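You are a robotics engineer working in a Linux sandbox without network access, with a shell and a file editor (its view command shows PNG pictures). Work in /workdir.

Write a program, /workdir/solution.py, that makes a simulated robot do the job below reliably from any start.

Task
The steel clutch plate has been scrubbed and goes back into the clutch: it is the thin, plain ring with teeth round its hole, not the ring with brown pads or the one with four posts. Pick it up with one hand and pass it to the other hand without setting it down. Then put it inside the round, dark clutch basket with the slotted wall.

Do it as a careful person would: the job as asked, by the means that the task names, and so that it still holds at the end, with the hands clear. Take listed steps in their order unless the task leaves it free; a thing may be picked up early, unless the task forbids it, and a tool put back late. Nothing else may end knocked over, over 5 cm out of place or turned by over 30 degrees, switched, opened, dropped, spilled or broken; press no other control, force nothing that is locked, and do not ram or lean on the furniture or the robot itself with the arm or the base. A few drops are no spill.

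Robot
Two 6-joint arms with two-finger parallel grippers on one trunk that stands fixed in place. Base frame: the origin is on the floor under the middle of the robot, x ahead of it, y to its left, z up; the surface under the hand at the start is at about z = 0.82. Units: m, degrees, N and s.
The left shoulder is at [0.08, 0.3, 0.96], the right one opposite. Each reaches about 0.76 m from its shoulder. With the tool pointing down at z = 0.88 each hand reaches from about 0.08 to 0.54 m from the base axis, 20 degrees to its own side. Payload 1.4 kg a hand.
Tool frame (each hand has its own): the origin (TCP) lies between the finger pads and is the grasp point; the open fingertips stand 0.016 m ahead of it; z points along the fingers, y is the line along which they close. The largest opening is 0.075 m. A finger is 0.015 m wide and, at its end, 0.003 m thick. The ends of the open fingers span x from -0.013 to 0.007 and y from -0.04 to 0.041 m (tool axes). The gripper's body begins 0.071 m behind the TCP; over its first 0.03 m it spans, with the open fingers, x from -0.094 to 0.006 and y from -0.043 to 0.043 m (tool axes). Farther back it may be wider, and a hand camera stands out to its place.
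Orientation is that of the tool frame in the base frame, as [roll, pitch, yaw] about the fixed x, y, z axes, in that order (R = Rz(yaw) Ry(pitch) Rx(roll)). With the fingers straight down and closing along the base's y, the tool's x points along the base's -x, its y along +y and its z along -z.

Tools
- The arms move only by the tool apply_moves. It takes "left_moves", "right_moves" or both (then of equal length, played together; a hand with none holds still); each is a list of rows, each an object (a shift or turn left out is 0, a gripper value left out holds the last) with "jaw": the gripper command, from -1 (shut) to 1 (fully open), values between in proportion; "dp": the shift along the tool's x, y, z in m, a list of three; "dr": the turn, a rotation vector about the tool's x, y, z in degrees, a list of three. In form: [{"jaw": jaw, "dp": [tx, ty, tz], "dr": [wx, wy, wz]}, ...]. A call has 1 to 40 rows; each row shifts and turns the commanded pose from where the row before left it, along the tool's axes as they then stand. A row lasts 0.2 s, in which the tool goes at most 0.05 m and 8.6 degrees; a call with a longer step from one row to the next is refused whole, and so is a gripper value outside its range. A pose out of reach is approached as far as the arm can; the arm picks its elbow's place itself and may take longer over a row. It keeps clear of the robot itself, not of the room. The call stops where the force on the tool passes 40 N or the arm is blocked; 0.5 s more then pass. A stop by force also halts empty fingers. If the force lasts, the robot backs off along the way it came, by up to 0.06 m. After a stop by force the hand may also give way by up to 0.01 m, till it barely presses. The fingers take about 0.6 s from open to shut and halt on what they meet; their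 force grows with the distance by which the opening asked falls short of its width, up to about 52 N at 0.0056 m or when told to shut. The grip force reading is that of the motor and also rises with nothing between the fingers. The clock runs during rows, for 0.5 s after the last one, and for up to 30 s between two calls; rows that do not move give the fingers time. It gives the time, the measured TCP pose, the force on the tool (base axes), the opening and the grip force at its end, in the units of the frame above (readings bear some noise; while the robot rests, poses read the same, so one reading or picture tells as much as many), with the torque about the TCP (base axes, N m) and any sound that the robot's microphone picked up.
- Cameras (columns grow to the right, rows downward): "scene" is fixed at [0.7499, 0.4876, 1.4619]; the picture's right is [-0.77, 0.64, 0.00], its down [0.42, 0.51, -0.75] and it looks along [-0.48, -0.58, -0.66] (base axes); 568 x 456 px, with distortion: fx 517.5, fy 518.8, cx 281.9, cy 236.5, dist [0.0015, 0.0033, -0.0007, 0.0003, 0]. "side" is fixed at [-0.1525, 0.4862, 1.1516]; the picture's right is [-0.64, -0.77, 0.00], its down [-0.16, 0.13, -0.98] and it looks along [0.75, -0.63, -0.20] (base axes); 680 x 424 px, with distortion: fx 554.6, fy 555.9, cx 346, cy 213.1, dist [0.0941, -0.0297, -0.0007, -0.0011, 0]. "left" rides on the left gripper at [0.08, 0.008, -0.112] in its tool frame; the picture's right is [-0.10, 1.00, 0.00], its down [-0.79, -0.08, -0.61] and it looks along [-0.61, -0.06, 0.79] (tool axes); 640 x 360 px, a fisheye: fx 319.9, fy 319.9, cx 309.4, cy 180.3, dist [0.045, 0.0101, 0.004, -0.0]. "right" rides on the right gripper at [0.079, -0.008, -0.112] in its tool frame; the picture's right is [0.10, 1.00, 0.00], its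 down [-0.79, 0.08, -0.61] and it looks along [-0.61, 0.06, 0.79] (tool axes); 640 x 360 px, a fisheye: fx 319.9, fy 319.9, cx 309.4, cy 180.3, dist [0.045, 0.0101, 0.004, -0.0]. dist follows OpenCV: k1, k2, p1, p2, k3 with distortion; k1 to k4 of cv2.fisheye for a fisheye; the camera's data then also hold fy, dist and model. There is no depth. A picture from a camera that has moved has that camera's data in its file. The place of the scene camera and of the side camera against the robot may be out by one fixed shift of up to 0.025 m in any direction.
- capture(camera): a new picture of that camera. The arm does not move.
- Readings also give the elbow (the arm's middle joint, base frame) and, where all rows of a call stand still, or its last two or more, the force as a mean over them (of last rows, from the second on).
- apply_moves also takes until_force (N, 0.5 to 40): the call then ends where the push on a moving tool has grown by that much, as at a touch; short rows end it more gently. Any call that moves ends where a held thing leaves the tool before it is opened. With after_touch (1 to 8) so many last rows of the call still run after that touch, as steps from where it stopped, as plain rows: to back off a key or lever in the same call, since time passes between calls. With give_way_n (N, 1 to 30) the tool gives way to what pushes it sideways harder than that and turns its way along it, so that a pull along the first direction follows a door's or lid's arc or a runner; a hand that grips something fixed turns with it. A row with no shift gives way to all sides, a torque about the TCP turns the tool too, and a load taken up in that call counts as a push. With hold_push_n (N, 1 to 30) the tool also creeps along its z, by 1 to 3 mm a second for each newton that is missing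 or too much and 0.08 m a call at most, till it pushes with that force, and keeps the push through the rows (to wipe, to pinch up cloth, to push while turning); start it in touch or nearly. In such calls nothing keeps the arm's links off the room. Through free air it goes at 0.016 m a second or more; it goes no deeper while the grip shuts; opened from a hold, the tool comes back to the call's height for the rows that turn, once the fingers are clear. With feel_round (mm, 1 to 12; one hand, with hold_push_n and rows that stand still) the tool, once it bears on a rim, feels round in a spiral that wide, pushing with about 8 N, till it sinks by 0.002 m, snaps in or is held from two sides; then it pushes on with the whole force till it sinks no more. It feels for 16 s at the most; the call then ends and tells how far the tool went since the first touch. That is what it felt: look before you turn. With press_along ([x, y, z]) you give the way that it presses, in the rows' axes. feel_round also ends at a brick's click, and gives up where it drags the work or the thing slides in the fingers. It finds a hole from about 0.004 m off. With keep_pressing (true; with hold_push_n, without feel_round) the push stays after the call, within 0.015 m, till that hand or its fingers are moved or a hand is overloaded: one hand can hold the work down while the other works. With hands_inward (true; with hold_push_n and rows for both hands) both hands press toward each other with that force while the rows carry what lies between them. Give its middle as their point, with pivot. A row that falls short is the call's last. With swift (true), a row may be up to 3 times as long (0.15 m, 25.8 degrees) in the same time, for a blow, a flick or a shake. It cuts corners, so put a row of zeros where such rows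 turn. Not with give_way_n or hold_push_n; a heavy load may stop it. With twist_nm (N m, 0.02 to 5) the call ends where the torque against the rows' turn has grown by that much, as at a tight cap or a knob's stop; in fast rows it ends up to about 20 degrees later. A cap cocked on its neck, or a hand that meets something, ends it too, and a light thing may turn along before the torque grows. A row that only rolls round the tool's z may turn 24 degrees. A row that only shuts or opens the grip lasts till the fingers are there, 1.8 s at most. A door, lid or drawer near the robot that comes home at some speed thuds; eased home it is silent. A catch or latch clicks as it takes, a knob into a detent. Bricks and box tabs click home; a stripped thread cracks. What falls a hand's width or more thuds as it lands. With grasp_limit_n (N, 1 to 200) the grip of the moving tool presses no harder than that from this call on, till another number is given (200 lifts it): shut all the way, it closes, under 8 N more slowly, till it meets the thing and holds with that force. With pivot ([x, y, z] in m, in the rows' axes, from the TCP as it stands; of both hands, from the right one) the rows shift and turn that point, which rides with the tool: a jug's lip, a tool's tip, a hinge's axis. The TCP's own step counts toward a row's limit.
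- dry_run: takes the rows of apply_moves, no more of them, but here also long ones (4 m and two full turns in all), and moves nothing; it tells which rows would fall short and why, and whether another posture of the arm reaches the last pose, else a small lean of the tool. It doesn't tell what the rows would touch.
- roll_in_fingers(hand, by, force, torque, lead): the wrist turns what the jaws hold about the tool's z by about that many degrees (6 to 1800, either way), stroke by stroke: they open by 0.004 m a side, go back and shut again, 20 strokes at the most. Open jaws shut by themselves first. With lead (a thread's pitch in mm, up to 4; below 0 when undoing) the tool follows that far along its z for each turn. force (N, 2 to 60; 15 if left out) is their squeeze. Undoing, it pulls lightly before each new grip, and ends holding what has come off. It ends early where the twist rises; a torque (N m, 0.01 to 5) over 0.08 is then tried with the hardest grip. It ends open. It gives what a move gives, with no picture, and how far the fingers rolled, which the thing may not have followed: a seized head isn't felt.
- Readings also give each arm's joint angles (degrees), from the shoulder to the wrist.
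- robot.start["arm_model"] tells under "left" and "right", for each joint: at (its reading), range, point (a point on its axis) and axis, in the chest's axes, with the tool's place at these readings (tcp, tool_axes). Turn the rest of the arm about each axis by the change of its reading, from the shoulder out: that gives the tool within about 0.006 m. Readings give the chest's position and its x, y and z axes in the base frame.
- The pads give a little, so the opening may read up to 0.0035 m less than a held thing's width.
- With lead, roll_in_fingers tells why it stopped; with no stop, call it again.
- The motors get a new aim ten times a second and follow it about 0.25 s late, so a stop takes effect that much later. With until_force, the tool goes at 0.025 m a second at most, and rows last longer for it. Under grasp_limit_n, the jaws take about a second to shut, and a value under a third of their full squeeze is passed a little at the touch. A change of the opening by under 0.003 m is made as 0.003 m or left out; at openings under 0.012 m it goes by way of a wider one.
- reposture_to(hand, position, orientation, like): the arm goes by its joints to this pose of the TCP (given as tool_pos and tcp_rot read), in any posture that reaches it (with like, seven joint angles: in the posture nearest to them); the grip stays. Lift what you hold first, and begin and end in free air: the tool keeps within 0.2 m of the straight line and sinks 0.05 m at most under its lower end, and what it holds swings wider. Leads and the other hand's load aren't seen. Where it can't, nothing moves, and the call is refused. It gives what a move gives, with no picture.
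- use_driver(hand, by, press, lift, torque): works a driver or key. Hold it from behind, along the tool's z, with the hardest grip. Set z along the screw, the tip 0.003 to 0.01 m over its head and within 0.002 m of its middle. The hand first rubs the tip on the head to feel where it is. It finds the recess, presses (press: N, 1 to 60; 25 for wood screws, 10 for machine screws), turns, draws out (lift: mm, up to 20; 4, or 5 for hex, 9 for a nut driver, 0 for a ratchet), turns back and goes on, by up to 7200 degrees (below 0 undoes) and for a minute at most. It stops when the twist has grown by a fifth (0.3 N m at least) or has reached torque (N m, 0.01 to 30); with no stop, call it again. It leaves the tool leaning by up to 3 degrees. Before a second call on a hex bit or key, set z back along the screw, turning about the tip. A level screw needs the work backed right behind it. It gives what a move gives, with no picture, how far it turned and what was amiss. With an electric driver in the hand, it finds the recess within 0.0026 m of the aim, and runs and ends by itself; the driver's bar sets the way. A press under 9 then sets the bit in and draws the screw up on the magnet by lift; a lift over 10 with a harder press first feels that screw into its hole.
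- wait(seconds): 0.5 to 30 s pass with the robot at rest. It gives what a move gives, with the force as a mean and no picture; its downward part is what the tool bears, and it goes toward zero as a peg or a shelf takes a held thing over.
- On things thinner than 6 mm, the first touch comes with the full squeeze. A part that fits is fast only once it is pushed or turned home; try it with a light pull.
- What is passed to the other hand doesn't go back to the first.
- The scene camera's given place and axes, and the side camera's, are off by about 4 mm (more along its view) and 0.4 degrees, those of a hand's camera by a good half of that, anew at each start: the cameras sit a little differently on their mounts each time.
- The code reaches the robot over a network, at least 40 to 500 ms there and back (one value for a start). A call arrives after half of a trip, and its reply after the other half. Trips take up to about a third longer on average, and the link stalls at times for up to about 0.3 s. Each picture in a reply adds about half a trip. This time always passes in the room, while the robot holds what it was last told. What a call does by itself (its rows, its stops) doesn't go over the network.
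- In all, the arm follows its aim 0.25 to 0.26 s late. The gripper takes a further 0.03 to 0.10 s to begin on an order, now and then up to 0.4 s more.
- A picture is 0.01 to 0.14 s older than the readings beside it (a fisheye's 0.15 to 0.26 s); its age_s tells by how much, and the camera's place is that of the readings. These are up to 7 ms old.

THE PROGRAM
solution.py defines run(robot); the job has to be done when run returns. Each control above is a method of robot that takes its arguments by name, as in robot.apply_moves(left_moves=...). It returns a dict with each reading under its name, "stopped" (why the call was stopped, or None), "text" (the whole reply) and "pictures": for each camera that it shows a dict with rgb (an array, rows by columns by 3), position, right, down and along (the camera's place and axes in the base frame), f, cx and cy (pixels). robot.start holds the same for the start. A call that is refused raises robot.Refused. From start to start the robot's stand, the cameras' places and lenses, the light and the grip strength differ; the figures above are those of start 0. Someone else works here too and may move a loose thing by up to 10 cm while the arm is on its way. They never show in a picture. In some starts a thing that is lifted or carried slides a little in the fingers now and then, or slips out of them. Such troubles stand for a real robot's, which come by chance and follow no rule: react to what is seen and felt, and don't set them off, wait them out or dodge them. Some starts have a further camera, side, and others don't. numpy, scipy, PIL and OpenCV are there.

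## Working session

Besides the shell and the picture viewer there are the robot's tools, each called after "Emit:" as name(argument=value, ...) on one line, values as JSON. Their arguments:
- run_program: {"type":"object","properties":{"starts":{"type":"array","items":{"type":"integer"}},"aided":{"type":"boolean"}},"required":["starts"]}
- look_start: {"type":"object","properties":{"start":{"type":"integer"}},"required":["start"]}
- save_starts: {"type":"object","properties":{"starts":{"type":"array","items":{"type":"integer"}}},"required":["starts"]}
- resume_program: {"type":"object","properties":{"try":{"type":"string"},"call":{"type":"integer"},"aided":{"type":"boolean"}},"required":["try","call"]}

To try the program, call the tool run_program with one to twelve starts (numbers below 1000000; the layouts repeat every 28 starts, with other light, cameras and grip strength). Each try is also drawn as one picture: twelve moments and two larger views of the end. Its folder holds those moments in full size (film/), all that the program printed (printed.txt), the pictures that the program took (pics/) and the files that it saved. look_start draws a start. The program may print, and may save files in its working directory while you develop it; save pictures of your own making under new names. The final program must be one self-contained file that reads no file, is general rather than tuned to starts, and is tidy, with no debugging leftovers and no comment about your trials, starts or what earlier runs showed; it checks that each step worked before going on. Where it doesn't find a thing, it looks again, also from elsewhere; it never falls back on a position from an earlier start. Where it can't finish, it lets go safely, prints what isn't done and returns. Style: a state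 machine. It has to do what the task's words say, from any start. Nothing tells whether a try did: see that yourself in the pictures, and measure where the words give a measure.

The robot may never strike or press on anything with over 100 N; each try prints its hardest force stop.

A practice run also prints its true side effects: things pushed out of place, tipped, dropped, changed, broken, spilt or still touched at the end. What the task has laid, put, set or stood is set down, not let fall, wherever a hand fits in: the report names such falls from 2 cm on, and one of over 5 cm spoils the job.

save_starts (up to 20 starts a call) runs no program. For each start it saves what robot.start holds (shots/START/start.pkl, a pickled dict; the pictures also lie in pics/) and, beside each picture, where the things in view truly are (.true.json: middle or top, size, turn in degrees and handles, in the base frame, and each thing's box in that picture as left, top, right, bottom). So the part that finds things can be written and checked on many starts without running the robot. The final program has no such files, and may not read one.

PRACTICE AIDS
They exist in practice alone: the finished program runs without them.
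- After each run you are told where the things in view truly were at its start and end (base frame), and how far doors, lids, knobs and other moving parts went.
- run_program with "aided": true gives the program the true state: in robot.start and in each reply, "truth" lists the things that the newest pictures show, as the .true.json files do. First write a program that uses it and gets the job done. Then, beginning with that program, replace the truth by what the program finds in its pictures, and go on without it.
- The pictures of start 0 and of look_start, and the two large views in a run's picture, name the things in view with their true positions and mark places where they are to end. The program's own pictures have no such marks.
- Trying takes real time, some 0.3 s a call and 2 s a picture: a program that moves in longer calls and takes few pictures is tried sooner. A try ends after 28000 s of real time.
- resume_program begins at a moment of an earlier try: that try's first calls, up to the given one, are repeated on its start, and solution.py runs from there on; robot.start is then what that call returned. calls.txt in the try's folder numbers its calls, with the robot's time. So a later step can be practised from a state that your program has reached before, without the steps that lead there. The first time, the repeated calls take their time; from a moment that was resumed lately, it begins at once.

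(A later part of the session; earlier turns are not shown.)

```bash
cd /workdir/dev; cat job.py
```

```text
from rig import *


# ---------------------------------------------------------------- poses of the job

GRIP_DEPTH = 0.009
LOOKOUTS = ((0.42, -12), (0.38, -45), (0.32, 20), (0.54, -30), (0.24, -25))
HOVER = (28, 0.062)
DESCENT = ((28, 0.048), (28, 0.020), (27, 0.004), (22, 0.001), (16, -0.002))


def tipped(bearing, degrees):
    """Straight up, tipped toward a bearing."""
    return UP * np.cos(np.radians(degrees)) + heading(bearing) * np.sin(np.radians(degrees))


def bearing_of(v):
    return np.degrees(np.arctan2(v[1], v[0]))


def viewpoint(arm, point, distance=0.13):
    """A tool pose from which the hand's camera sees a point clear of the fingers and their load, or None."""
    bearing = bearing_of(point - arm.shoulder)
    aside = 0.0 if arm.held is None else -0.09 * np.sign(arm.held.p[1])
    for pitch in (10, 18, 26, 34, 42, 50):
        R = axes_from(-tipped(bearing + 180, pitch), heading(bearing + 90))
        pose = Pose(point - R @ (0.07 - 0.37 * (distance + 0.112), aside, distance), R)
        if arm.posture(pose)[1] > 5:
            return pose
    return None


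def lookout(arm, reach, bearing):
    """A point of the table by its reach and its bearing outward from the arm's shoulder."""
    point = arm.shoulder + reach * heading(bearing * np.sign(arm.shoulder[1]))
    return np.array([point[0], point[1], TABLE])


def pinch_grip(plate, box, side, skew, pitch):
    """The tool pose that takes the plate by its faces where it overhangs a long side of the carton."""
    outward = side * box.x
    R = axes_from(tipped(bearing_of(-outward) + skew, 90 + pitch), -UP)
    beyond = max(0.0, np.dot(box.p - plate.p, outward))
    tip = plate.p + outward * (Plate.RADIUS + Box.HALF[0] + beyond) / 2 + UP * 0.04 * np.sin(np.radians(pitch))
    return Pose(tip - R[:, 2] * FINGER_AHEAD, R)


def wall_grip(plate, outward, depth, side=1):
    """The tool pose with one finger in the hole and one outside, the tips this far through;
    the plate's middle lies on this side of the tool's y."""
    R = axes_from(-plate.z, -side * outward)
    finger_middle = 0.001 - 0.46 * depth
    return Pose(plate.p - R @ (finger_middle, side * Plate.WALL_MIDDLE, FINGER_AHEAD - depth), R)


def finger_points():
    """Points all over the fingers as they close on the plate's wall."""
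    finger = np.vstack([FINGER[2] + (FINGER - FINGER[2]) * share for share in np.linspace(0, 1, 12)])
    return np.vstack([(finger + (0, half, 0)) * (1, side, 1) for half in (0.017, 0.021, 0.025) for side in (-1, 1)])


def held_by_wall(arm, plate):
    """The plate's pose in the tool's frame: z toward the hand, y away from the fingers."""
    local = arm.tool.inv() @ plate
    return Pose(local.p, axes_from(-local.z * np.sign(local.z[2]), (0, local.p[1], 0)))


def meetings(pinched):
    """Ways to pass the plate: its pose for the giver, its pose for the taker and the taker's side of it."""
    if pinched:
        for middle in ((0.42, 0.02, 0.97), (0.44, 0.02, 0.97), (0.42, -0.01, 0.97)):
            plate = Pose(middle, axes_from(tipped(-135, 30), heading(-60)))
            yield plate, plate, heading(-70)
    else:
        for middle in ((0.42, 0.04, 0.99), (0.42, 0.0, 0.99), (0.45, 0.02, 0.99)):
            for spin in range(0, 360, 30):
                plate = Pose(middle, axes_from(heading(90), turn(heading(90), spin) @ UP))
                yield plate, Pose(middle, axes_from(-plate.z, plate.y)), plate.y


def in_basket(basket, bearing, tilt, height):
    """The plate tilted in the basket, which leaves room for a finger at its high side: that side
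    at a bearing, its low edge over the floor by height."""
    R = axes_from(tipped(bearing + 180, tilt), -heading(bearing))
    rise = Basket.FLOOR + height + Plate.THICKNESS / 2 + Plate.RADIUS * np.sin(np.radians(tilt))
    return Pose(basket.p - heading(bearing) * 0.004 + UP * rise, R)


# ---------------------------------------------------------------- the job

class Job:
    """The state machine: each state is a method that returns the next one, or None at the end."""
    MOST_SETBACKS = 12

    def __init__(self, robot):
        self.rig = Rig(robot)
        self.giver, self.taker = self.rig.left, self.rig.right
        self.plate = self.basket = self.resting = None
        self.way_in = self.outward = self.side = None
        self.tried = []
        self.passed = False

    def run(self):
        state, setbacks = self.survey, 0
        while state:
            try:
                state = state()
            except Setback as setback:
                print(f"Setback: {setback}.")
                setbacks += 1
                state = self.regroup if setbacks < self.MOST_SETBACKS else self.give_up

    # ---- states

    def survey(self):
        """Finds the basket before the plate is touched."""
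        view = self.rig.scene_view()
        self.plate = self.spot_plate(view)
        self.basket = self.spot_basket(view)
        self.seek_basket()
        return self.locate_plate

    def locate_plate(self):
        rig, arm = self.rig, self.fetcher
        self.plate, _ = self.seek(arm, self.plate, self.spot_plate, self.inspect_plate, "plate")
        on_box = rig.box is not None and np.linalg.norm(self.plate.p - rig.box.p) < 0.04
        self.way_in = self.plan_pinch() if on_box and not self.passed else None
        return self.pinch if self.way_in else self.pick_by_wall

    def pinch(self):
        """Takes the plate by its faces where it overhangs the carton."""
        rig, arm = self.rig, self.giver
        rig.set_opening(arm, FULL_OPENING)
        first = self.approach(0.085, 0.05)
        rig.travel(arm, first @ Pose((first.inv()(self.plate.p)[0] + 0.027, 0, 0)))
        self.follow_box(0.024)
        rig.go_straight(arm, self.approach(0.03, 0.05))
        self.follow_box(0.006)
        rig.go_straight(arm, self.approach(0.012, 0.035), rig.GENTLE)
        rig.go_exactly(arm, self.approach(0.0, 0.0), within=0.0025)
        self.close(arm, 0.0006, 0.005)
        arm.held = Pose(arm.tool.inv()(self.plate.p) * (1, 0, 1), axes_from((0, -1, 0), (0, 0, 1)))
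        self.resting = arm.tool @ arm.held
        rig.back_off(arm, UP * 0.04, rig.GENTLE)
        self.require_hold(arm)
        return self.offer

    def pick_by_wall(self):
        """Takes a lying plate from above, one fingertip in its hole and one outside."""
        rig, arm = self.rig, self.fetcher
        outward, side = self.plan_wall_pick(arm)

        def grip(standoff):
            return wall_grip(self.plate, outward, 0.002, side).shifted(self.plate.z * standoff)

        rig.set_opening(arm, 0.05)
        rig.travel(arm, arm.leaned(grip(0.07) @ Pose((0.015, 0, 0))))
        self.follow_plate(arm, 0.03, 6)
        rig.go_exactly(arm, grip(0.025), rig.STEADY, 0.006)
        self.follow_plate(arm, 0.012, 3)
        rig.go_exactly(arm, grip(0.009))
        self.follow_plate(arm, 0.008, 2)
        rig.go_straight(arm, grip(-0.006), rig.GENTLE)
        self.close_on_wall(arm)
        self.resting = arm.tool @ arm.held
        rig.back_off(arm, UP * 0.06, rig.GENTLE)
        self.follow_load(arm)
        return self.locate_basket if self.passed else self.offer

    def offer(self):
        """Holds the plate out where both hands reach it."""
        giver, taker = self.giver, self.taker
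        best = None
        for given, taken, outward in meetings(giver.opening < 0.01):
            hold = given @ giver.held.inv()
            for side in (1, -1):
                grip = wall_grip(taken, outward, GRIP_DEPTH, side)
                margin = min(giver.margin([hold, hold.shifted(-hold.z * 0.05)]),
                             taker.margin([grip, grip.shifted(-grip.z * 0.085)]), 8)
                if best is None or margin > best[0]:
                    best = (margin, hold, taken, outward, side)
        _, hold, self.plate, self.outward, self.side = best
        self.rig.travel(giver, hold)
        self.require_hold(giver)
        return self.take

    def take(self):
        """The other hand grips the held plate by its wall."""
        rig, arm = self.rig, self.taker

        def grip(standoff):
            return wall_grip(self.plate, self.outward, GRIP_DEPTH, self.side).shifted(self.plate.z * standoff)

        rig.set_opening(arm, 0.054)
        rig.travel(arm, grip(0.085) @ Pose((0.015, 0, 0)))
        self.follow_plate(arm, 0.045, 10)
        self.require_hold(self.giver)
        rig.go_straight(arm, grip(0.028))
        self.follow_plate(arm, 0.015, 5)
        for _ in range(4):
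            rig.go_straight(arm, grip(0.0), rig.GENTLE)
            self.follow_plate(arm, 0.01, 4)
            if (np.abs(arm.tool.inv()(grip(0.0).p)) < (0.003, 0.004, 0.002)).all():
                break
        self.require_hold(self.giver)
        self.close_on_wall(arm)
        return self.hand_over

    def hand_over(self):
        """The first hand lets go and leaves."""
        rig, giver = self.rig, self.giver
        giver.engaged = True
        rig.set_opening(giver, 0.03 if giver.opening < 0.01 else 0.05, 3)
        self.require_hold(self.taker)
        self.passed = True
        self.resting = Pose((*self.plate.p[:2], TABLE + GRIP_DEPTH), axes_from(UP, heading(110)))
        rig.back_off(giver, -giver.tool.z * 0.055)
        self.park(giver)
        self.require_hold(self.taker)
        return self.locate_basket

    def locate_basket(self):
        self.seek_basket()
        self.require_hold(self.taker)
        return self.lower

    def lower(self):
        """Brings the tilted plate's low edge down to the basket's floor and lowers its high side."""
        rig, arm = self.rig, self.taker
        ahead = bearing_of(self.basket.p - arm.shoulder)

        def step(bearing, tilt, height):
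            return in_basket(self.basket, bearing, tilt, height) @ arm.held.inv()

        bearing = max((ahead + swing for swing in (-15, -30, 0, 15, -45, 30, -60, 45, -75, 60)),
                      key=lambda bearing: min(8, arm.margin([step(bearing, *stage) for stage in DESCENT])))
        rig.travel(arm, step(bearing, *HOVER))
        self.follow_basket(0.018)
        for tilt, height in DESCENT:
            for _ in range(3):
                if height > 0.002:
                    rig.go_exactly(arm, step(bearing, tilt, height))
                else:
                    rig.go_straight(arm, step(bearing, tilt, height), rig.GENTLE, touching=True)
                self.follow_basket(0.006)
                if np.hypot(*(step(bearing, tilt, height).p - arm.tool.p)[:2]) < 0.006:
                    break
            else:
                raise Setback("the plate does not come over the basket's middle")
        offset = (arm.tool @ arm.held).p - self.basket.p
        if np.hypot(*offset[:2]) > 0.009 or offset[2] > Basket.FLOOR + 0.023:
            raise Setback("the plate did not go down to the basket's floor")
        return self.release

    def release(self):
        rig, arm = self.rig, self.taker
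        self.plate = arm.tool @ arm.held
        rig.set_opening(arm, arm.opening + 0.006, 4)
        rig.back_off(arm, unit(UP - arm.tool.z) * 0.06, rig.GENTLE)
        return self.verify

    def verify(self):
        if not self.plate_in_basket():
            raise Setback("the plate does not lie flat in the basket")
        return self.finish

    def finish(self):
        print("Done: the plate was passed from hand to hand and lies flat in the basket.")

    def regroup(self):
        """Backs the hands out of their work, an empty one first, and goes on from what they hold."""
        rig, arms = self.rig, (self.taker, self.giver)
        for arm in arms:
            if arm.held is not None:
                rig.play(arm, [{"jaw": -1}] * 2)
                self.plate = Pose((*(arm.tool @ arm.held).p[:2], TABLE))
                arm.held = arm.held if arm.holds else None
        if self.giver.holds and self.taker.holds:
            return self.hand_over
        for arm in sorted(arms, key=lambda arm: arm.holds):
            if arm.engaged:
                rig.back_off(arm, (UP if arm.holds else -arm.tool.z) * 0.06)
        if self.giver.holds:
            return self.offer
        if self.basket is None:
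            return self.survey
        self.passed |= self.taker.holds
        self.park(self.giver if self.passed else self.taker)
        if self.taker.holds:
            return self.locate_basket
        return self.finish if self.passed and self.plate_in_basket() else self.locate_plate

    def give_up(self):
        """Puts down what a hand holds, clears the hands and tells what is left to do."""
        rig = self.rig
        for arm in (self.giver, self.taker):
            with suppress(Setback):
                if arm.holds and not (arm is self.giver and self.taker.holds):
                    goal = self.resting @ arm.held.inv()
                    rig.travel(arm, goal.shifted(UP * 0.04))
                    rig.go_straight(arm, goal.shifted(-UP * 0.005), rig.GENTLE)
            with suppress(Setback):
                if arm.holds:
                    rig.set_opening(arm, arm.opening + 0.02)
                if arm.engaged:
                    rig.back_off(arm, -arm.tool.z * 0.06)
        left_to_do = "put in the basket" if self.passed else "passed to the other hand or put in the basket"
        print(f"Not done: the plate has not been {left_to_do}.")

    # ---- finding things

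    @property
    def fetcher(self):
        """The hand that may pick the plate up: once passed, it does not go back."""
        return self.taker if self.passed else self.giver

    def seek(self, arm, hint, spot, inspect, name):
        """Looks closely at each likely place till inspect finds the thing; gives its pose and that view."""
        for guess in self.leads(arm, hint, spot):
            if self.face(arm, guess.p + UP * 0.01, (0.13, 0.17, 0.21)):
                view = self.rig.hand_view(arm)
                found = inspect(arm, view, guess)
                if found is not None:
                    return found, view
        raise Setback(f"the {name} is nowhere to be seen")

    def face(self, arm, point, distances):
        """Brings the hand's camera to bear on a point from the first of these distances that it can."""
        for distance in distances:
            pose = viewpoint(arm, point, distance)
            if pose is not None and self.rig.headroom(arm, pose) > -0.01:
                self.rig.travel(arm, pose)
                return True
        return False

    def leads(self, arm, hint, spot):
        """Likely places: the last known one, then what wide views from more and more places suggest."""
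        rig = self.rig
        if hint is not None:
            yield hint
            yield from filter(None, [spot(rig.scene_view())])
        for reach, bearing in LOOKOUTS:
            if self.face(arm, lookout(arm, reach, bearing), (0.22, 0.26)):
                yield from filter(None, [spot(rig.hand_view(arm))])
                yield from filter(None, [spot(rig.scene_view())])

    @staticmethod
    def spot_plate(view):
        lean = 0.4 if view.fixed else 6
        return find_plate(view, Pose((0.5, 0.05, TABLE)), (0.3, 0.5), np.arange(-0.02, 0.16, 0.025), lean, 8, 0.0)

    @staticmethod
    def spot_basket(view):
        lean = 0.4 if view.fixed else 5
        return find_basket(view, Pose((0.5, 0.0, TABLE)), (0.25, 0.45), (-0.02, 0, 0.02), lean, 4)

    def inspect_plate(self, arm, view, guess):
        rig = self.rig
        plate = find_plate(view, Pose(guess.p), (0.13, 0.13), (-0.04, -0.02, 0, 0.02, 0.04), 6, 6, 0.3)
        if plate is None or plate.p[2] < TABLE + 0.07:
            return plate
        box = find_box(view, plate, 2)
        if box is None:
            return plate
        rig.box = rig.level(arm, box)
        return rig.box @ box.inv() @ plate

    def inspect_basket(self, arm, view, guess):
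        basket = find_basket(view, Pose(guess.p, axes_from(UP, guess.y)), (0.13, 0.13), (-0.02, 0, 0.02), 5, 5)
        return basket and self.rig.level(arm, basket)

    def seek_basket(self):
        self.basket, view = self.seek(self.taker, self.basket, self.spot_basket, self.inspect_basket, "basket")
        return view

    def plate_in_basket(self):
        with suppress(Setback):
            view = self.seek_basket()
            return plate_lies_in(view, self.basket)
        return False

    # ---- keeping track at close range

    def pinch_reach(self, way_in, pitch):
        """The pinch's pose if the arm reaches it and the way to it, else None."""
        grip = pinch_grip(self.plate, self.rig.box, *way_in, pitch)
        joints, margin = self.giver.solve(grip, (-10, 35, 135, -75, 40, 90))
        before = grip.shifted(UP * 0.012 - grip.z * 0.035)
        return grip if margin > 2 and self.giver.solve(before, joints)[1] > 2 else None

    def plan_pinch(self):
        """The carton's side and the skew at which the fingers can come in most level."""
        plans = [(pitch + 0.03 * abs(skew) + 3 * (skew > 0), pitch, (side, skew))
                 for pitch in (0, 2, 4, 6) for skew in (0, -15, -30, -40, -46, 15, 30) for side in (1, -1)]
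        return next((way_in for _, pitch, way_in in sorted(plans) if self.pinch_reach(way_in, pitch)), None)

    def approach(self, above, behind):
        for pitch in range(0, 14):
            grip = self.pinch_reach(self.way_in, pitch)
            if grip is not None:
                return grip.shifted(UP * above - grip.z * behind)
        raise Setback("the plate's overhang is out of reach")

    def plan_wall_pick(self, arm):
        """The side of the ring to grip and the hand's way round: in reach, high, clear of things and not yet tried."""
        rated = []
        for bearing, side in product(np.arange(0.0, 360.0, 15.0), (1, -1)):
            grip = wall_grip(self.plate, heading(bearing), 0.002, side)
            margin = arm.margin([grip, grip.shifted(-grip.z * 0.03)])
            body, fingers = self.clearance(grip(HAND_BODY)), self.clearance(grip(finger_points()))
            if margin > 2 and body > 0.015 and fingers > -0.002:
                repeats = sum(angle_between(grip.y, y) < 25 for y in self.tried)
                merit = 0.002 * min(margin, 12) + min(body, 0.04) + 2 * min(fingers, 0.015) + grip.p[2]
                rated.append((merit - 0.015 * repeats, (heading(bearing), side, grip)))
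        best = best_over(0.0, rated)
        if best is None:
            raise Setback(f"the {arm.name} hand cannot get at the plate")
        self.tried.append(best[2].y)
        return best[:2]

    def clearance(self, points):
        """How far these points stay from the basket's wall and from the carton."""
        local = self.basket.inv()(points)
        radius = np.hypot(local[:, 0], local[:, 1])
        gaps = np.maximum.reduce([radius - Basket.OUTER, Basket.INNER - radius, local[:, 2] - Basket.HEIGHT])
        if self.rig.box is not None:
            local = self.rig.box.inv()(points) + UP * Box.HALF[2]
            gaps = np.minimum(gaps, (np.abs(local) - Box.HALF).max(1))
        return gaps.min()

    def follow_box(self, spread):
        rig, arm = self.rig, self.giver
        stack = Stack(rig.box, self.plate)
        box = find_again(rig.hand_view(arm), stack, rig.box, spread, 5, 0.62, 0.4)
        if box is None:
            rig.box = None
            raise Setback("the carton is not where it was")
        rig.box = rig.level(arm, box)
        self.plate = rig.box @ stack.plate

    def follow_plate(self, arm, spread, lean):
        view = self.rig.hand_view(arm)
        plate = find_plate_again(view, self.plate, spread, lean)
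        if plate is None:
            raise Setback("the plate is not where it should be")
        self.plate = view.screen = plate
        return view

    def follow_load(self, arm):
        """Sees how the plate now sits in a grip on its wall."""
        self.require_hold(arm)
        self.plate = arm.tool @ arm.held
        view = self.follow_plate(arm, 0.015, 8)
        arm.held = held_by_wall(arm, self.plate)
        return view

    def follow_basket(self, spread):
        basket = find_again(self.follow_load(self.taker), Basket, self.basket, spread, 2, 0.53, 0.12)
        if basket is None:
            raise Setback("the basket is not where it was")
        self.basket = self.rig.level(self.taker, basket)

    def close(self, arm, least, most):
        """Shuts the hand, and opens it again unless it squeezes something of this width."""
        before = arm.opening
        with suppress(Setback):
            self.rig.set_opening(arm, 0.0, 4)
        if not least < arm.opening < most or arm.squeeze < 15:
            self.rig.set_opening(arm, min(before, FULL_OPENING))
            raise Setback(f"the {arm.name} hand did not close on the plate")

    def close_on_wall(self, arm):
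        self.close(arm, 0.025, 0.042)
        arm.held = held_by_wall(arm, self.plate)

    def require_hold(self, arm):
        if not arm.holds:
            raise Setback(f"the plate has left the {arm.name} hand")

    def park(self, arm):
        self.face(arm, lookout(arm, 0.36, 0), (0.2, 0.24, 0.28))


def run(robot):
    Job(robot).run()
```

Emit:
run_program(starts=[200,201,202,203,204,205,206,207,208,209,210,211])

```text
start 200: the program ran to its end; ended at 120 s after 66 calls; force stops 0; side effects: none; picture: runs/015_start200/film.png
truly, at the start (base frame, m): steel clutch plate middle [0.57, 0.2, 0.931], turned 0.0 degrees; clutch basket top [0.53, -0.15, 0.825], turned 0.0 degrees; brake cable box middle [0.57, 0.2, 0.875], turned 90.0 degrees; clutch basket middle [0.53, -0.15, 0.84], turned 0.0 degrees; friction disc middle [0.628, 0.341, 0.828], turned 26.0 degrees; friction disc middle [0.628, 0.343, 0.825], turned 13.0 degrees; friction disc middle [0.628, 0.345, 0.822], turned 0.0 degrees; wash tray middle [0.668, -0.255, 0.847], turned 90.0 degrees; green nylon brush middle [0.648, -0.082, 0.83], turned 0.0 degrees; sprocket cover middle [0.661, -0.543, 0.834], turned 88.0 degrees; yellow wire brush middle [0.643, -0.039, 0.83], turned -8.0 degrees; red rag middle [0.678, 0.57, 0.823], its own corners [[0.582, 0.436, 0.821], [0.8, 0.47, 0.821], [0.771, 0.704, 0.821], [0.548, 0.673, 0.821]], 99% lying open; clutch hub middle [0.768, 0.07, 0.837], turned 0.0 degrees
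truly, at the end (base frame, m): steel clutch plate middle [0.533, -0.148, 0.826], turned 55.0 degrees; clutch basket top [0.533, -0.15, 0.825], turned -1.0 degrees; clutch basket middle [0.533, -0.15, 0.84], turned -1.0 degrees; green nylon brush middle [0.648, -0.082, 0.83], turned 0.0 degrees; wash tray middle [0.668, -0.255, 0.847], turned 90.0 degrees; yellow wire brush middle [0.643, -0.039, 0.83], turned -8.0 degrees; brake cable box middle [0.57, 0.2, 0.875], turned 90.0 degrees; friction disc middle [0.628, 0.341, 0.828], turned 26.0 degrees; friction disc middle [0.628, 0.343, 0.825], turned 13.0 degrees; friction disc middle [0.628, 0.345, 0.822], turned 0.0 degrees; oil dish middle [0.828, -0.07, 0.838], turned 0.0 degrees; clutch hub middle [0.768, 0.07, 0.837], turned 0.0 degrees; sprocket cover middle [0.661, -0.543, 0.834], turned 88.0 degrees; purple-label oil bottle middle [0.928, -0.19, 0.919], turned -90.0 degrees; red cap middle [0.928, -0.19, 1.01], turned -90.0 degrees
survey locate_plate pinch offer take hand_over locate_basket lower release verify finish [Done: the plate was passed from hand to hand and lies flat in the basket.]

start 201: the program ran to its end; ended at 125 s after 63 calls; force stops 0; side effects: none; picture: runs/015_start201/film.png
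truly, at the start (base frame, m): steel clutch plate middle [0.52, 0.25, 0.931], turned 0.0 degrees; clutch basket top [0.48, -0.1, 0.825], turned 0.0 degrees; clutch basket middle [0.48, -0.1, 0.84], turned 0.0 degrees; brake cable box middle [0.52, 0.25, 0.875], turned 90.0 degrees; wash tray middle [0.618, -0.205, 0.847], turned 90.0 degrees; sprocket cover middle [0.611, -0.493, 0.834], turned 88.0 degrees; friction disc middle [0.578, 0.391, 0.828], turned 26.0 degrees; friction disc middle [0.578, 0.393, 0.825], turned 13.0 degrees; friction disc middle [0.578, 0.395, 0.822], turned 0.0 degrees; green nylon brush middle [0.598, -0.032, 0.83], turned 0.0 degrees; yellow wire brush middle [0.593, 0.011, 0.83], turned -8.0 degrees
truly, at the end (base frame, m): steel clutch plate middle [0.481, -0.1, 0.826], turned 56.0 degrees; clutch basket top [0.481, -0.1, 0.825], turned 0.0 degrees; clutch basket middle [0.481, -0.1, 0.84], turned 0.0 degrees; brake cable box middle [0.52, 0.25, 0.875], turned 90.0 degrees; wash tray middle [0.618, -0.205, 0.847], turned 90.0 degrees; green nylon brush middle [0.598, -0.032, 0.83], turned 0.0 degrees; yellow wire brush middle [0.593, 0.011, 0.83], turned -8.0 degrees; friction disc middle [0.578, 0.391, 0.828], turned 26.0 degrees; friction disc middle [0.578, 0.393, 0.825], turned 13.0 degrees; friction disc middle [0.578, 0.395, 0.822], turned 0.0 degrees; oil dish middle [0.778, -0.02, 0.838], turned 0.0 degrees; clutch hub middle [0.718, 0.12, 0.837], turned 0.0 degrees; sprocket cover middle [0.611, -0.493, 0.834], turned 88.0 degrees; red cap middle [0.878, -0.14, 1.01], turned -90.0 degrees; purple-label oil bottle middle [0.878, -0.14, 0.919], turned -90.0 degrees
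survey locate_plate pinch offer take hand_over locate_basket lower release verify finish [Done: the plate was passed from hand to hand and lies flat in the basket.]

start 202: the program ran to its end; ended at 105 s after 65 calls; force stops 0; side effects: none; picture: runs/015_start202/film.png
truly, at the start (base frame, m): steel clutch plate middle [0.52, 0.2, 0.931], turned 0.0 degrees; clutch basket top [0.48, -0.15, 0.825], turned 0.0 degrees; brake cable box middle [0.52, 0.2, 0.875], turned 90.0 degrees; clutch basket middle [0.48, -0.15, 0.84], turned 0.0 degrees; friction disc middle [0.578, 0.341, 0.828], turned 26.0 degrees; friction disc middle [0.578, 0.343, 0.825], turned 13.0 degrees; friction disc middle [0.578, 0.345, 0.822], turned 0.0 degrees; wash tray middle [0.618, -0.255, 0.847], turned 90.0 degrees; green nylon brush middle [0.598, -0.082, 0.83], turned 0.0 degrees; sprocket cover middle [0.611, -0.543, 0.834], turned 88.0 degrees; yellow wire brush middle [0.593, -0.039, 0.83], turned -8.0 degrees; red rag middle [0.628, 0.57, 0.823], its own corners [[0.532, 0.436, 0.821], [0.75, 0.47, 0.821], [0.721, 0.704, 0.821], [0.498, 0.673, 0.821]], 99% lying open; clutch hub middle [0.718, 0.07, 0.837], turned 0.0 degrees; oil dish middle [0.778, -0.07, 0.838], turned 0.0 degrees; clutch bolt middle [0.839, 0.225, 0.828], turned -12.0 degrees
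truly, at the end (base frame, m): steel clutch plate middle [0.481, -0.15, 0.826], turned 62.0 degrees; clutch basket top [0.481, -0.149, 0.825], turned 0.0 degrees; clutch basket middle [0.481, -0.149, 0.84], turned 0.0 degrees; green nylon brush middle [0.599, -0.082, 0.83], turned 0.0 degrees; wash tray middle [0.618, -0.255, 0.847], turned 90.0 degrees; brake cable box middle [0.52, 0.2, 0.875], turned 90.0 degrees; yellow wire brush middle [0.593, -0.039, 0.83], turned -8.0 degrees; friction disc middle [0.578, 0.341, 0.828], turned 26.0 degrees; friction disc middle [0.578, 0.343, 0.825], turned 13.0 degrees; friction disc middle [0.578, 0.345, 0.822], turned 0.0 degrees; oil dish middle [0.778, -0.07, 0.838], turned 0.0 degrees; clutch hub middle [0.718, 0.07, 0.837], turned 0.0 degrees; sprocket cover middle [0.611, -0.543, 0.834], turned 88.0 degrees; red rag middle [0.628, 0.57, 0.823], its own corners [[0.532, 0.436, 0.821], [0.75, 0.47, 0.821], [0.721, 0.704, 0.821], [0.498, 0.673, 0.821]], 99% lying open; red cap middle [0.878, -0.19, 1.01], turned -90.0 degrees; purple-label oil bottle middle [0.878, -0.19, 0.919], turned -90.0 degrees
survey locate_plate pinch offer take hand_over locate_basket lower release verify finish [Done: the plate was passed from hand to hand and lies flat in the basket.]

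start 203: the program ran to its end; ended at 111 s after 60 calls; force stops 0; side effects: none; picture: runs/015_start203/film.png
truly, at the start (base frame, m): steel clutch plate middle [0.57, 0.2, 0.931], turned 0.0 degrees; clutch basket top [0.53, -0.15, 0.825], turned 0.0 degrees; brake cable box middle [0.57, 0.2, 0.875], turned 90.0 degrees; clutch basket middle [0.53, -0.15, 0.84], turned 0.0 degrees; friction disc middle [0.628, 0.341, 0.828], turned 26.0 degrees; friction disc middle [0.628, 0.343, 0.825], turned 13.0 degrees; friction disc middle [0.628, 0.345, 0.822], turned 0.0 degrees; wash tray middle [0.668, -0.255, 0.847], turned 90.0 degrees; green nylon brush middle [0.648, -0.082, 0.83], turned 0.0 degrees; sprocket cover middle [0.661, -0.543, 0.834], turned 88.0 degrees; yellow wire brush middle [0.643, -0.039, 0.83], turned -8.0 degrees; red rag middle [0.678, 0.57, 0.823], its own corners [[0.582, 0.436, 0.821], [0.8, 0.47, 0.821], [0.771, 0.704, 0.821], [0.548, 0.673, 0.821]], 99% lying open; clutch hub middle [0.768, 0.07, 0.837], turned 0.0 degrees
truly, at the end (base frame, m): steel clutch plate middle [0.532, -0.15, 0.826], turned 51.0 degrees; clutch basket top [0.533, -0.149, 0.825], turned 0.0 degrees; clutch basket middle [0.533, -0.149, 0.84], turned 0.0 degrees; green nylon brush middle [0.648, -0.082, 0.83], turned 0.0 degrees; wash tray middle [0.668, -0.255, 0.847], turned 90.0 degrees; yellow wire brush middle [0.643, -0.039, 0.83], turned -8.0 degrees; brake cable box middle [0.57, 0.2, 0.875], turned 90.0 degrees; friction disc middle [0.628, 0.341, 0.828], turned 26.0 degrees; friction disc middle [0.628, 0.343, 0.825], turned 13.0 degrees; friction disc middle [0.628, 0.345, 0.822], turned 0.0 degrees; oil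 dish middle [0.828, -0.07, 0.838], turned 0.0 degrees; clutch hub middle [0.768, 0.07, 0.837], turned 0.0 degrees; sprocket cover middle [0.661, -0.543, 0.834], turned 88.0 degrees; purple-label oil bottle middle [0.928, -0.19, 0.919], turned -90.0 degrees; red cap middle [0.928, -0.19, 1.01], turned -90.0 degrees
survey locate_plate pinch offer take hand_over locate_basket lower release verify finish [Done: the plate was passed from hand to hand and lies flat in the basket.]

start 204: the program ran to its end; ended at 140 s after 68 calls; force stops 0; side effects: none; picture: runs/015_start204/film.png
truly, at the start (base frame, m): steel clutch plate middle [0.52, 0.25, 0.931], turned 0.0 degrees; clutch basket top [0.48, -0.1, 0.825], turned 0.0 degrees; brake cable box middle [0.52, 0.25, 0.875], turned 90.0 degrees; clutch basket middle [0.48, -0.1, 0.84], turned 0.0 degrees; wash tray middle [0.618, -0.205, 0.847], turned 90.0 degrees; sprocket cover middle [0.611, -0.493, 0.834], turned 88.0 degrees; friction disc middle [0.578, 0.391, 0.828], turned 26.0 degrees; friction disc middle [0.578, 0.393, 0.825], turned 13.0 degrees; friction disc middle [0.578, 0.395, 0.822], turned 0.0 degrees; green nylon brush middle [0.598, -0.032, 0.83], turned 0.0 degrees; yellow wire brush middle [0.593, 0.011, 0.83], turned -8.0 degrees
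truly, at the end (base frame, m): steel clutch plate middle [0.483, -0.098, 0.826], turned 52.0 degrees; clutch basket top [0.483, -0.099, 0.825], turned -1.0 degrees; clutch basket middle [0.483, -0.099, 0.84], turned -1.0 degrees; wash tray middle [0.618, -0.205, 0.847], turned 90.0 degrees; green nylon brush middle [0.598, -0.032, 0.83], turned 0.0 degrees; brake cable box middle [0.52, 0.25, 0.875], turned 90.0 degrees; yellow wire brush middle [0.593, 0.011, 0.83], turned -8.0 degrees; friction disc middle [0.578, 0.391, 0.828], turned 26.0 degrees; friction disc middle [0.578, 0.393, 0.825], turned 13.0 degrees; friction disc middle [0.578, 0.395, 0.822], turned 0.0 degrees; oil dish middle [0.778, -0.02, 0.838], turned 0.0 degrees; clutch hub middle [0.718, 0.12, 0.837], turned 0.0 degrees; sprocket cover middle [0.611, -0.493, 0.834], turned 88.0 degrees; purple-label oil bottle middle [0.878, -0.14, 0.919], turned -90.0 degrees; red cap middle [0.878, -0.14, 1.01], turned -90.0 degrees
survey locate_plate pinch offer take hand_over locate_basket lower release verify finish [Done: the plate was passed from hand to hand and lies flat in the basket.]

start 205: the program ran to its end; ended at 110 s after 70 calls; force stops 0; side effects: none; picture: runs/015_start205/film.png
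truly, at the start (base frame, m): steel clutch plate middle [0.52, 0.2, 0.931], turned 0.0 degrees; clutch basket top [0.48, -0.15, 0.825], turned 0.0 degrees; brake cable box middle [0.52, 0.2, 0.875], turned 90.0 degrees; clutch basket middle [0.48, -0.15, 0.84], turned 0.0 degrees; friction disc middle [0.578, 0.341, 0.828], turned 26.0 degrees; friction disc middle [0.578, 0.343, 0.825], turned 13.0 degrees; friction disc middle [0.578, 0.345, 0.822], turned 0.0 degrees; wash tray middle [0.618, -0.255, 0.847], turned 90.0 degrees; green nylon brush middle [0.598, -0.082, 0.83], turned 0.0 degrees; sprocket cover middle [0.611, -0.543, 0.834], turned 88.0 degrees; yellow wire brush middle [0.593, -0.039, 0.83], turned -8.0 degrees; red rag middle [0.628, 0.57, 0.823], its own corners [[0.532, 0.436, 0.821], [0.75, 0.47, 0.821], [0.721, 0.704, 0.821], [0.498, 0.673, 0.821]], 99% lying open; clutch hub middle [0.718, 0.07, 0.837], turned 0.0 degrees; oil dish middle [0.778, -0.07, 0.838], turned 0.0 degrees
truly, at the end (base frame, m): steel clutch plate middle [0.482, -0.15, 0.826], turned 58.0 degrees; clutch basket top [0.482, -0.15, 0.825], turned 0.0 degrees; clutch basket middle [0.482, -0.15, 0.84], turned 0.0 degrees; wash tray middle [0.618, -0.255, 0.847], turned 90.0 degrees; green nylon brush middle [0.598, -0.082, 0.83], turned 0.0 degrees; yellow wire brush middle [0.593, -0.039, 0.83], turned -8.0 degrees; brake cable box middle [0.52, 0.2, 0.875], turned 90.0 degrees; friction disc middle [0.578, 0.341, 0.828], turned 26.0 degrees; friction disc middle [0.578, 0.343, 0.825], turned 13.0 degrees; friction disc middle [0.578, 0.345, 0.822], turned 0.0 degrees; oil dish middle [0.778, -0.07, 0.838], turned 0.0 degrees; clutch hub middle [0.718, 0.07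, 0.837], turned 0.0 degrees; sprocket cover middle [0.611, -0.543, 0.834], turned 88.0 degrees; red rag middle [0.628, 0.57, 0.823], its own corners [[0.532, 0.436, 0.821], [0.75, 0.47, 0.821], [0.721, 0.704, 0.821], [0.498, 0.673, 0.821]], 99% lying open; red cap middle [0.878, -0.19, 1.01], turned -90.0 degrees; purple-label oil bottle middle [0.878, -0.19, 0.919], turned -90.0 degrees
survey locate_plate pinch offer take hand_over locate_basket lower release verify finish [Done: the plate was passed from hand to hand and lies flat in the basket.]

start 206: the program ran to its end; ended at 108 s after 67 calls; force stops 0; side effects: none; picture: runs/015_start206/film.png
truly, at the start (base frame, m): steel clutch plate middle [0.57, 0.2, 0.931], turned 0.0 degrees; clutch basket top [0.53, -0.15, 0.825], turned 0.0 degrees; brake cable box middle [0.57, 0.2, 0.875], turned 90.0 degrees; clutch basket middle [0.53, -0.15, 0.84], turned 0.0 degrees; friction disc middle [0.628, 0.341, 0.828], turned 26.0 degrees; friction disc middle [0.628, 0.343, 0.825], turned 13.0 degrees; friction disc middle [0.628, 0.345, 0.822], turned 0.0 degrees; right workbench drawer middle [0.571, -0.277, 0.678], slid to 0.0 (shut 0.0, open 0.545); wash tray middle [0.668, -0.255, 0.847], turned 90.0 degrees; green nylon brush middle [0.648, -0.082, 0.83], turned 0.0 degrees; sprocket cover middle [0.661, -0.543, 0.834], turned 88.0 degrees; yellow wire brush middle [0.643, -0.039, 0.83], turned -8.0 degrees; red rag middle [0.678, 0.57, 0.823], its own corners [[0.582, 0.436, 0.821], [0.8, 0.47, 0.821], [0.771, 0.704, 0.821], [0.548, 0.673, 0.821]], 99% lying open; clutch hub middle [0.768, 0.07, 0.837], turned 0.0 degrees
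truly, at the end (base frame, m): steel clutch plate middle [0.531, -0.151, 0.826], turned 54.0 degrees; clutch basket top [0.531, -0.15, 0.825], turned 0.0 degrees; clutch basket middle [0.531, -0.15, 0.84], turned 0.0 degrees; green nylon brush middle [0.648, -0.082, 0.83], turned 0.0 degrees; wash tray middle [0.668, -0.255, 0.847], turned 90.0 degrees; yellow wire brush middle [0.643, -0.039, 0.83], turned -8.0 degrees; brake cable box middle [0.57, 0.2, 0.875], turned 90.0 degrees; right workbench drawer middle [0.571, -0.277, 0.678], slid to 0.0 (shut 0.0, open 0.545); friction disc middle [0.628, 0.341, 0.828], turned 26.0 degrees; friction disc middle [0.628, 0.343, 0.825], turned 13.0 degrees; friction disc middle [0.628, 0.345, 0.822], turned 0.0 degrees; oil dish middle [0.828, -0.07, 0.838], turned 0.0 degrees; clutch hub middle [0.768, 0.07, 0.837], turned 0.0 degrees; sprocket cover middle [0.661, -0.543, 0.834], turned 88.0 degrees; red cap middle [0.928, -0.19, 1.01], turned -90.0 degrees; purple-label oil bottle middle [0.928, -0.19, 0.919], turned -90.0 degrees
truly, parts that move: right workbench drawer slides from 0 (shut) to 545 (open) mm: 0 at the start, 0 to 0 on the way, 0 at the end
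survey locate_plate pinch offer take hand_over locate_basket lower release verify finish [Done: the plate was passed from hand to hand and lies flat in the basket.]

start 207: the program ran to its end; ended at 129 s after 66 calls; force stops 0; side effects: none; picture: runs/015_start207/film.png
truly, at the start (base frame, m): steel clutch plate middle [0.52, 0.25, 0.931], turned 0.0 degrees; clutch basket top [0.48, -0.1, 0.825], turned 0.0 degrees; brake cable box middle [0.52, 0.25, 0.875], turned 90.0 degrees; clutch basket middle [0.48, -0.1, 0.84], turned 0.0 degrees; wash tray middle [0.618, -0.205, 0.847], turned 90.0 degrees; friction disc middle [0.578, 0.391, 0.828], turned 26.0 degrees; sprocket cover middle [0.611, -0.493, 0.834], turned 88.0 degrees; friction disc middle [0.578, 0.393, 0.825], turned 13.0 degrees; friction disc middle [0.578, 0.395, 0.822], turned 0.0 degrees; green nylon brush middle [0.598, -0.032, 0.83], turned 0.0 degrees; yellow wire brush middle [0.593, 0.011, 0.83], turned -8.0 degrees
truly, at the end (base frame, m): steel clutch plate middle [0.482, -0.101, 0.826], turned 56.0 degrees; clutch basket top [0.482, -0.1, 0.825], turned 0.0 degrees; clutch basket middle [0.482, -0.1, 0.84], turned 0.0 degrees; wash tray middle [0.618, -0.205, 0.847], turned 90.0 degrees; brake cable box middle [0.52, 0.25, 0.875], turned 90.0 degrees; green nylon brush middle [0.598, -0.032, 0.83], turned 0.0 degrees; yellow wire brush middle [0.593, 0.011, 0.83], turned -8.0 degrees; friction disc middle [0.578, 0.391, 0.828], turned 26.0 degrees; friction disc middle [0.578, 0.393, 0.825], turned 13.0 degrees; friction disc middle [0.578, 0.395, 0.822], turned 0.0 degrees; oil dish middle [0.778, -0.02, 0.838], turned 0.0 degrees; clutch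 hub middle [0.718, 0.12, 0.837], turned 0.0 degrees; sprocket cover middle [0.611, -0.493, 0.834], turned 88.0 degrees; purple-label oil bottle middle [0.878, -0.14, 0.919], turned -90.0 degrees; red cap middle [0.878, -0.14, 1.01], turned -90.0 degrees
survey locate_plate pinch offer take hand_over locate_basket lower release verify finish [Done: the plate was passed from hand to hand and lies flat in the basket.]

start 208: the program ran to its end; ended at 116 s after 66 calls; force stops 0; side effects: none; picture: runs/015_start208/film.png
truly, at the start (base frame, m): steel clutch plate middle [0.52, 0.2, 0.931], turned 0.0 degrees; clutch basket top [0.48, -0.15, 0.825], turned 0.0 degrees; brake cable box middle [0.52, 0.2, 0.875], turned 90.0 degrees; clutch basket middle [0.48, -0.15, 0.84], turned 0.0 degrees; friction disc middle [0.578, 0.341, 0.828], turned 26.0 degrees; friction disc middle [0.578, 0.343, 0.825], turned 13.0 degrees; friction disc middle [0.578, 0.345, 0.822], turned 0.0 degrees; wash tray middle [0.618, -0.255, 0.847], turned 90.0 degrees; green nylon brush middle [0.598, -0.082, 0.83], turned 0.0 degrees; sprocket cover middle [0.611, -0.543, 0.834], turned 88.0 degrees; yellow wire brush middle [0.593, -0.039, 0.83], turned -8.0 degrees; red rag middle [0.628, 0.57, 0.823], its own corners [[0.532, 0.436, 0.821], [0.75, 0.47, 0.821], [0.721, 0.704, 0.821], [0.498, 0.673, 0.821]], 99% lying open; clutch hub middle [0.718, 0.07, 0.837], turned 0.0 degrees; clutch bolt middle [0.839, 0.225, 0.828], turned -12.0 degrees; oil dish middle [0.778, -0.07, 0.838], turned 0.0 degrees
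truly, at the end (base frame, m): steel clutch plate middle [0.482, -0.15, 0.826], turned 52.0 degrees; clutch basket top [0.482, -0.15, 0.825], turned 0.0 degrees; clutch basket middle [0.482, -0.15, 0.84], turned 0.0 degrees; green nylon brush middle [0.598, -0.082, 0.83], turned 0.0 degrees; wash tray middle [0.618, -0.255, 0.847], turned 90.0 degrees; brake cable box middle [0.52, 0.2, 0.875], turned 90.0 degrees; yellow wire brush middle [0.593, -0.039, 0.83], turned -8.0 degrees; friction disc middle [0.578, 0.341, 0.828], turned 26.0 degrees; friction disc middle [0.578, 0.343, 0.825], turned 13.0 degrees; friction disc middle [0.578, 0.345, 0.822], turned 0.0 degrees; oil dish middle [0.778, -0.07, 0.838], turned 0.0 degrees; clutch hub middle [0.718, 0.07, 0.837], turned 0.0 degrees; sprocket cover middle [0.611, -0.543, 0.834], turned 88.0 degrees; red rag middle [0.628, 0.57, 0.823], its own corners [[0.532, 0.436, 0.821], [0.75, 0.47, 0.821], [0.721, 0.704, 0.821], [0.498, 0.673, 0.821]], 99% lying open; purple-label oil bottle middle [0.878, -0.19, 0.919], turned -90.0 degrees; red cap middle [0.878, -0.19, 1.01], turned -90.0 degrees
survey locate_plate pinch offer take hand_over locate_basket lower release verify finish [Done: the plate was passed from hand to hand and lies flat in the basket.]

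start 209: the program ran to its end; ended at 114 s after 63 calls; force stops 0; side effects: none; picture: runs/015_start209/film.png
truly, at the start (base frame, m): steel clutch plate middle [0.57, 0.2, 0.931], turned 0.0 degrees; clutch basket top [0.53, -0.15, 0.825], turned 0.0 degrees; brake cable box middle [0.57, 0.2, 0.875], turned 90.0 degrees; clutch basket middle [0.53, -0.15, 0.84], turned 0.0 degrees; friction disc middle [0.628, 0.341, 0.828], turned 26.0 degrees; friction disc middle [0.628, 0.343, 0.825], turned 13.0 degrees; friction disc middle [0.628, 0.345, 0.822], turned 0.0 degrees; wash tray middle [0.668, -0.255, 0.847], turned 90.0 degrees; green nylon brush middle [0.648, -0.082, 0.83], turned 0.0 degrees; sprocket cover middle [0.661, -0.543, 0.834], turned 88.0 degrees; yellow wire brush middle [0.643, -0.039, 0.83], turned -8.0 degrees; red rag middle [0.678, 0.57, 0.823], its own corners [[0.582, 0.436, 0.821], [0.8, 0.47, 0.821], [0.771, 0.704, 0.821], [0.548, 0.673, 0.821]], 99% lying open; clutch hub middle [0.768, 0.07, 0.837], turned 0.0 degrees
truly, at the end (base frame, m): steel clutch plate middle [0.529, -0.15, 0.826], turned 45.0 degrees; clutch basket top [0.531, -0.15, 0.825], turned 0.0 degrees; clutch basket middle [0.531, -0.15, 0.84], turned 0.0 degrees; green nylon brush middle [0.648, -0.082, 0.83], turned 0.0 degrees; wash tray middle [0.668, -0.255, 0.847], turned 90.0 degrees; yellow wire brush middle [0.643, -0.039, 0.83], turned -8.0 degrees; brake cable box middle [0.57, 0.2, 0.875], turned 90.0 degrees; friction disc middle [0.628, 0.341, 0.828], turned 26.0 degrees; friction disc middle [0.628, 0.343, 0.825], turned 13.0 degrees; friction disc middle [0.628, 0.345, 0.822], turned 0.0 degrees; oil dish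 middle [0.828, -0.07, 0.838], turned 0.0 degrees; clutch hub middle [0.768, 0.07, 0.837], turned 0.0 degrees; sprocket cover middle [0.661, -0.543, 0.834], turned 88.0 degrees; red cap middle [0.928, -0.19, 1.01], turned -90.0 degrees; purple-label oil bottle middle [0.928, -0.19, 0.919], turned -90.0 degrees
survey locate_plate pinch offer take hand_over locate_basket lower release verify finish [Done: the plate was passed from hand to hand and lies flat in the basket.]

start 210: the program ran to its end; ended at 131 s after 68 calls; force stops 0; side effects: none; picture: runs/015_start210/film.png
truly, at the start (base frame, m): steel clutch plate middle [0.52, 0.25, 0.931], turned 0.0 degrees; clutch basket top [0.48, -0.1, 0.825], turned 0.0 degrees; brake cable box middle [0.52, 0.25, 0.875], turned 90.0 degrees; clutch basket middle [0.48, -0.1, 0.84], turned 0.0 degrees; wash tray middle [0.618, -0.205, 0.847], turned 90.0 degrees; sprocket cover middle [0.611, -0.493, 0.834], turned 88.0 degrees; friction disc middle [0.578, 0.391, 0.828], turned 26.0 degrees; friction disc middle [0.578, 0.393, 0.825], turned 13.0 degrees; friction disc middle [0.578, 0.395, 0.822], turned 0.0 degrees; green nylon brush middle [0.598, -0.032, 0.83], turned 0.0 degrees; yellow wire brush middle [0.593, 0.011, 0.83], turned -8.0 degrees
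truly, at the end (base frame, m): steel clutch plate middle [0.481, -0.1, 0.826], turned 64.0 degrees; clutch basket top [0.481, -0.1, 0.825], turned 0.0 degrees; clutch basket middle [0.481, -0.1, 0.84], turned 0.0 degrees; wash tray middle [0.618, -0.205, 0.847], turned 90.0 degrees; brake cable box middle [0.52, 0.25, 0.875], turned 90.0 degrees; green nylon brush middle [0.598, -0.032, 0.83], turned 0.0 degrees; yellow wire brush middle [0.593, 0.011, 0.83], turned -8.0 degrees; friction disc middle [0.578, 0.395, 0.822], turned 0.0 degrees; oil dish middle [0.778, -0.02, 0.838], turned 0.0 degrees; clutch hub middle [0.718, 0.12, 0.837], turned 0.0 degrees; sprocket cover middle [0.611, -0.493, 0.834], turned 88.0 degrees; red cap middle [0.878, -0.14, 1.01], turned -90.0 degrees; purple-label oil bottle middle [0.878, -0.14, 0.919], turned -90.0 degrees
survey locate_plate pinch offer take hand_over locate_basket lower release verify finish [Done: the plate was passed from hand to hand and lies flat in the basket.]

start 211: the program ran to its end; ended at 110 s after 67 calls; force stops 0; side effects: none; picture: runs/015_start211/film.png
truly, at the start (base frame, m): steel clutch plate middle [0.52, 0.2, 0.931], turned 0.0 degrees; clutch basket top [0.48, -0.15, 0.825], turned 0.0 degrees; brake cable box middle [0.52, 0.2, 0.875], turned 90.0 degrees; clutch basket middle [0.48, -0.15, 0.84], turned 0.0 degrees; friction disc middle [0.578, 0.341, 0.828], turned 26.0 degrees; friction disc middle [0.578, 0.343, 0.825], turned 13.0 degrees; friction disc middle [0.578, 0.345, 0.822], turned 0.0 degrees; wash tray middle [0.618, -0.255, 0.847], turned 90.0 degrees; right workbench drawer middle [0.521, -0.277, 0.678], slid to 0.0 (shut 0.0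, open 0.545); green nylon brush middle [0.598, -0.082, 0.83], turned 0.0 degrees; sprocket cover middle [0.611, -0.543, 0.834], turned 88.0 degrees; yellow wire brush middle [0.593, -0.039, 0.83], turned -8.0 degrees; red rag middle [0.628, 0.57, 0.823], its own corners [[0.532, 0.436, 0.821], [0.75, 0.47, 0.821], [0.721, 0.704, 0.821], [0.498, 0.673, 0.821]], 99% lying open; clutch hub middle [0.718, 0.07, 0.837], turned 0.0 degrees; clutch bolt middle [0.839, 0.225, 0.828], turned -12.0 degrees; oil dish middle [0.778, -0.07, 0.838], turned 0.0 degrees
truly, at the end (base frame, m): steel clutch plate middle [0.483, -0.151, 0.826], turned 53.0 degrees; clutch basket top [0.483, -0.15, 0.825], turned -1.0 degrees; clutch basket middle [0.483, -0.15, 0.84], turned -1.0 degrees; green nylon brush middle [0.598, -0.082, 0.83], turned 0.0 degrees; wash tray middle [0.618, -0.255, 0.847], turned 90.0 degrees; yellow wire brush middle [0.593, -0.039, 0.83], turned -8.0 degrees; brake cable box middle [0.52, 0.2, 0.875], turned 90.0 degrees; friction disc middle [0.578, 0.341, 0.828], turned 26.0 degrees; friction disc middle [0.578, 0.343, 0.825], turned 13.0 degrees; friction disc middle [0.578, 0.345, 0.822], turned 0.0 degrees; right workbench drawer middle [0.521, -0.277, 0.678], slid to 0.0 (shut 0.0, open 0.545); oil dish middle [0.778, -0.07, 0.838], turned 0.0 degrees; clutch hub middle [0.718, 0.07, 0.837], turned 0.0 degrees; sprocket cover middle [0.611, -0.543, 0.834], turned 88.0 degrees; red rag middle [0.628, 0.57, 0.823], its own corners [[0.532, 0.436, 0.821], [0.75, 0.47, 0.821], [0.721, 0.704, 0.821], [0.498, 0.673, 0.821]], 99% lying open; red cap middle [0.878, -0.19, 1.01], turned -90.0 degrees
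truly, parts that move: right workbench drawer slides from 0 (shut) to 545 (open) mm: 0 at the start, 0 to 0 on the way, 0 at the end
survey locate_plate pinch offer take hand_over locate_basket lower release verify finish [Done: the plate was passed from hand to hand and lies flat in the basket.]
```

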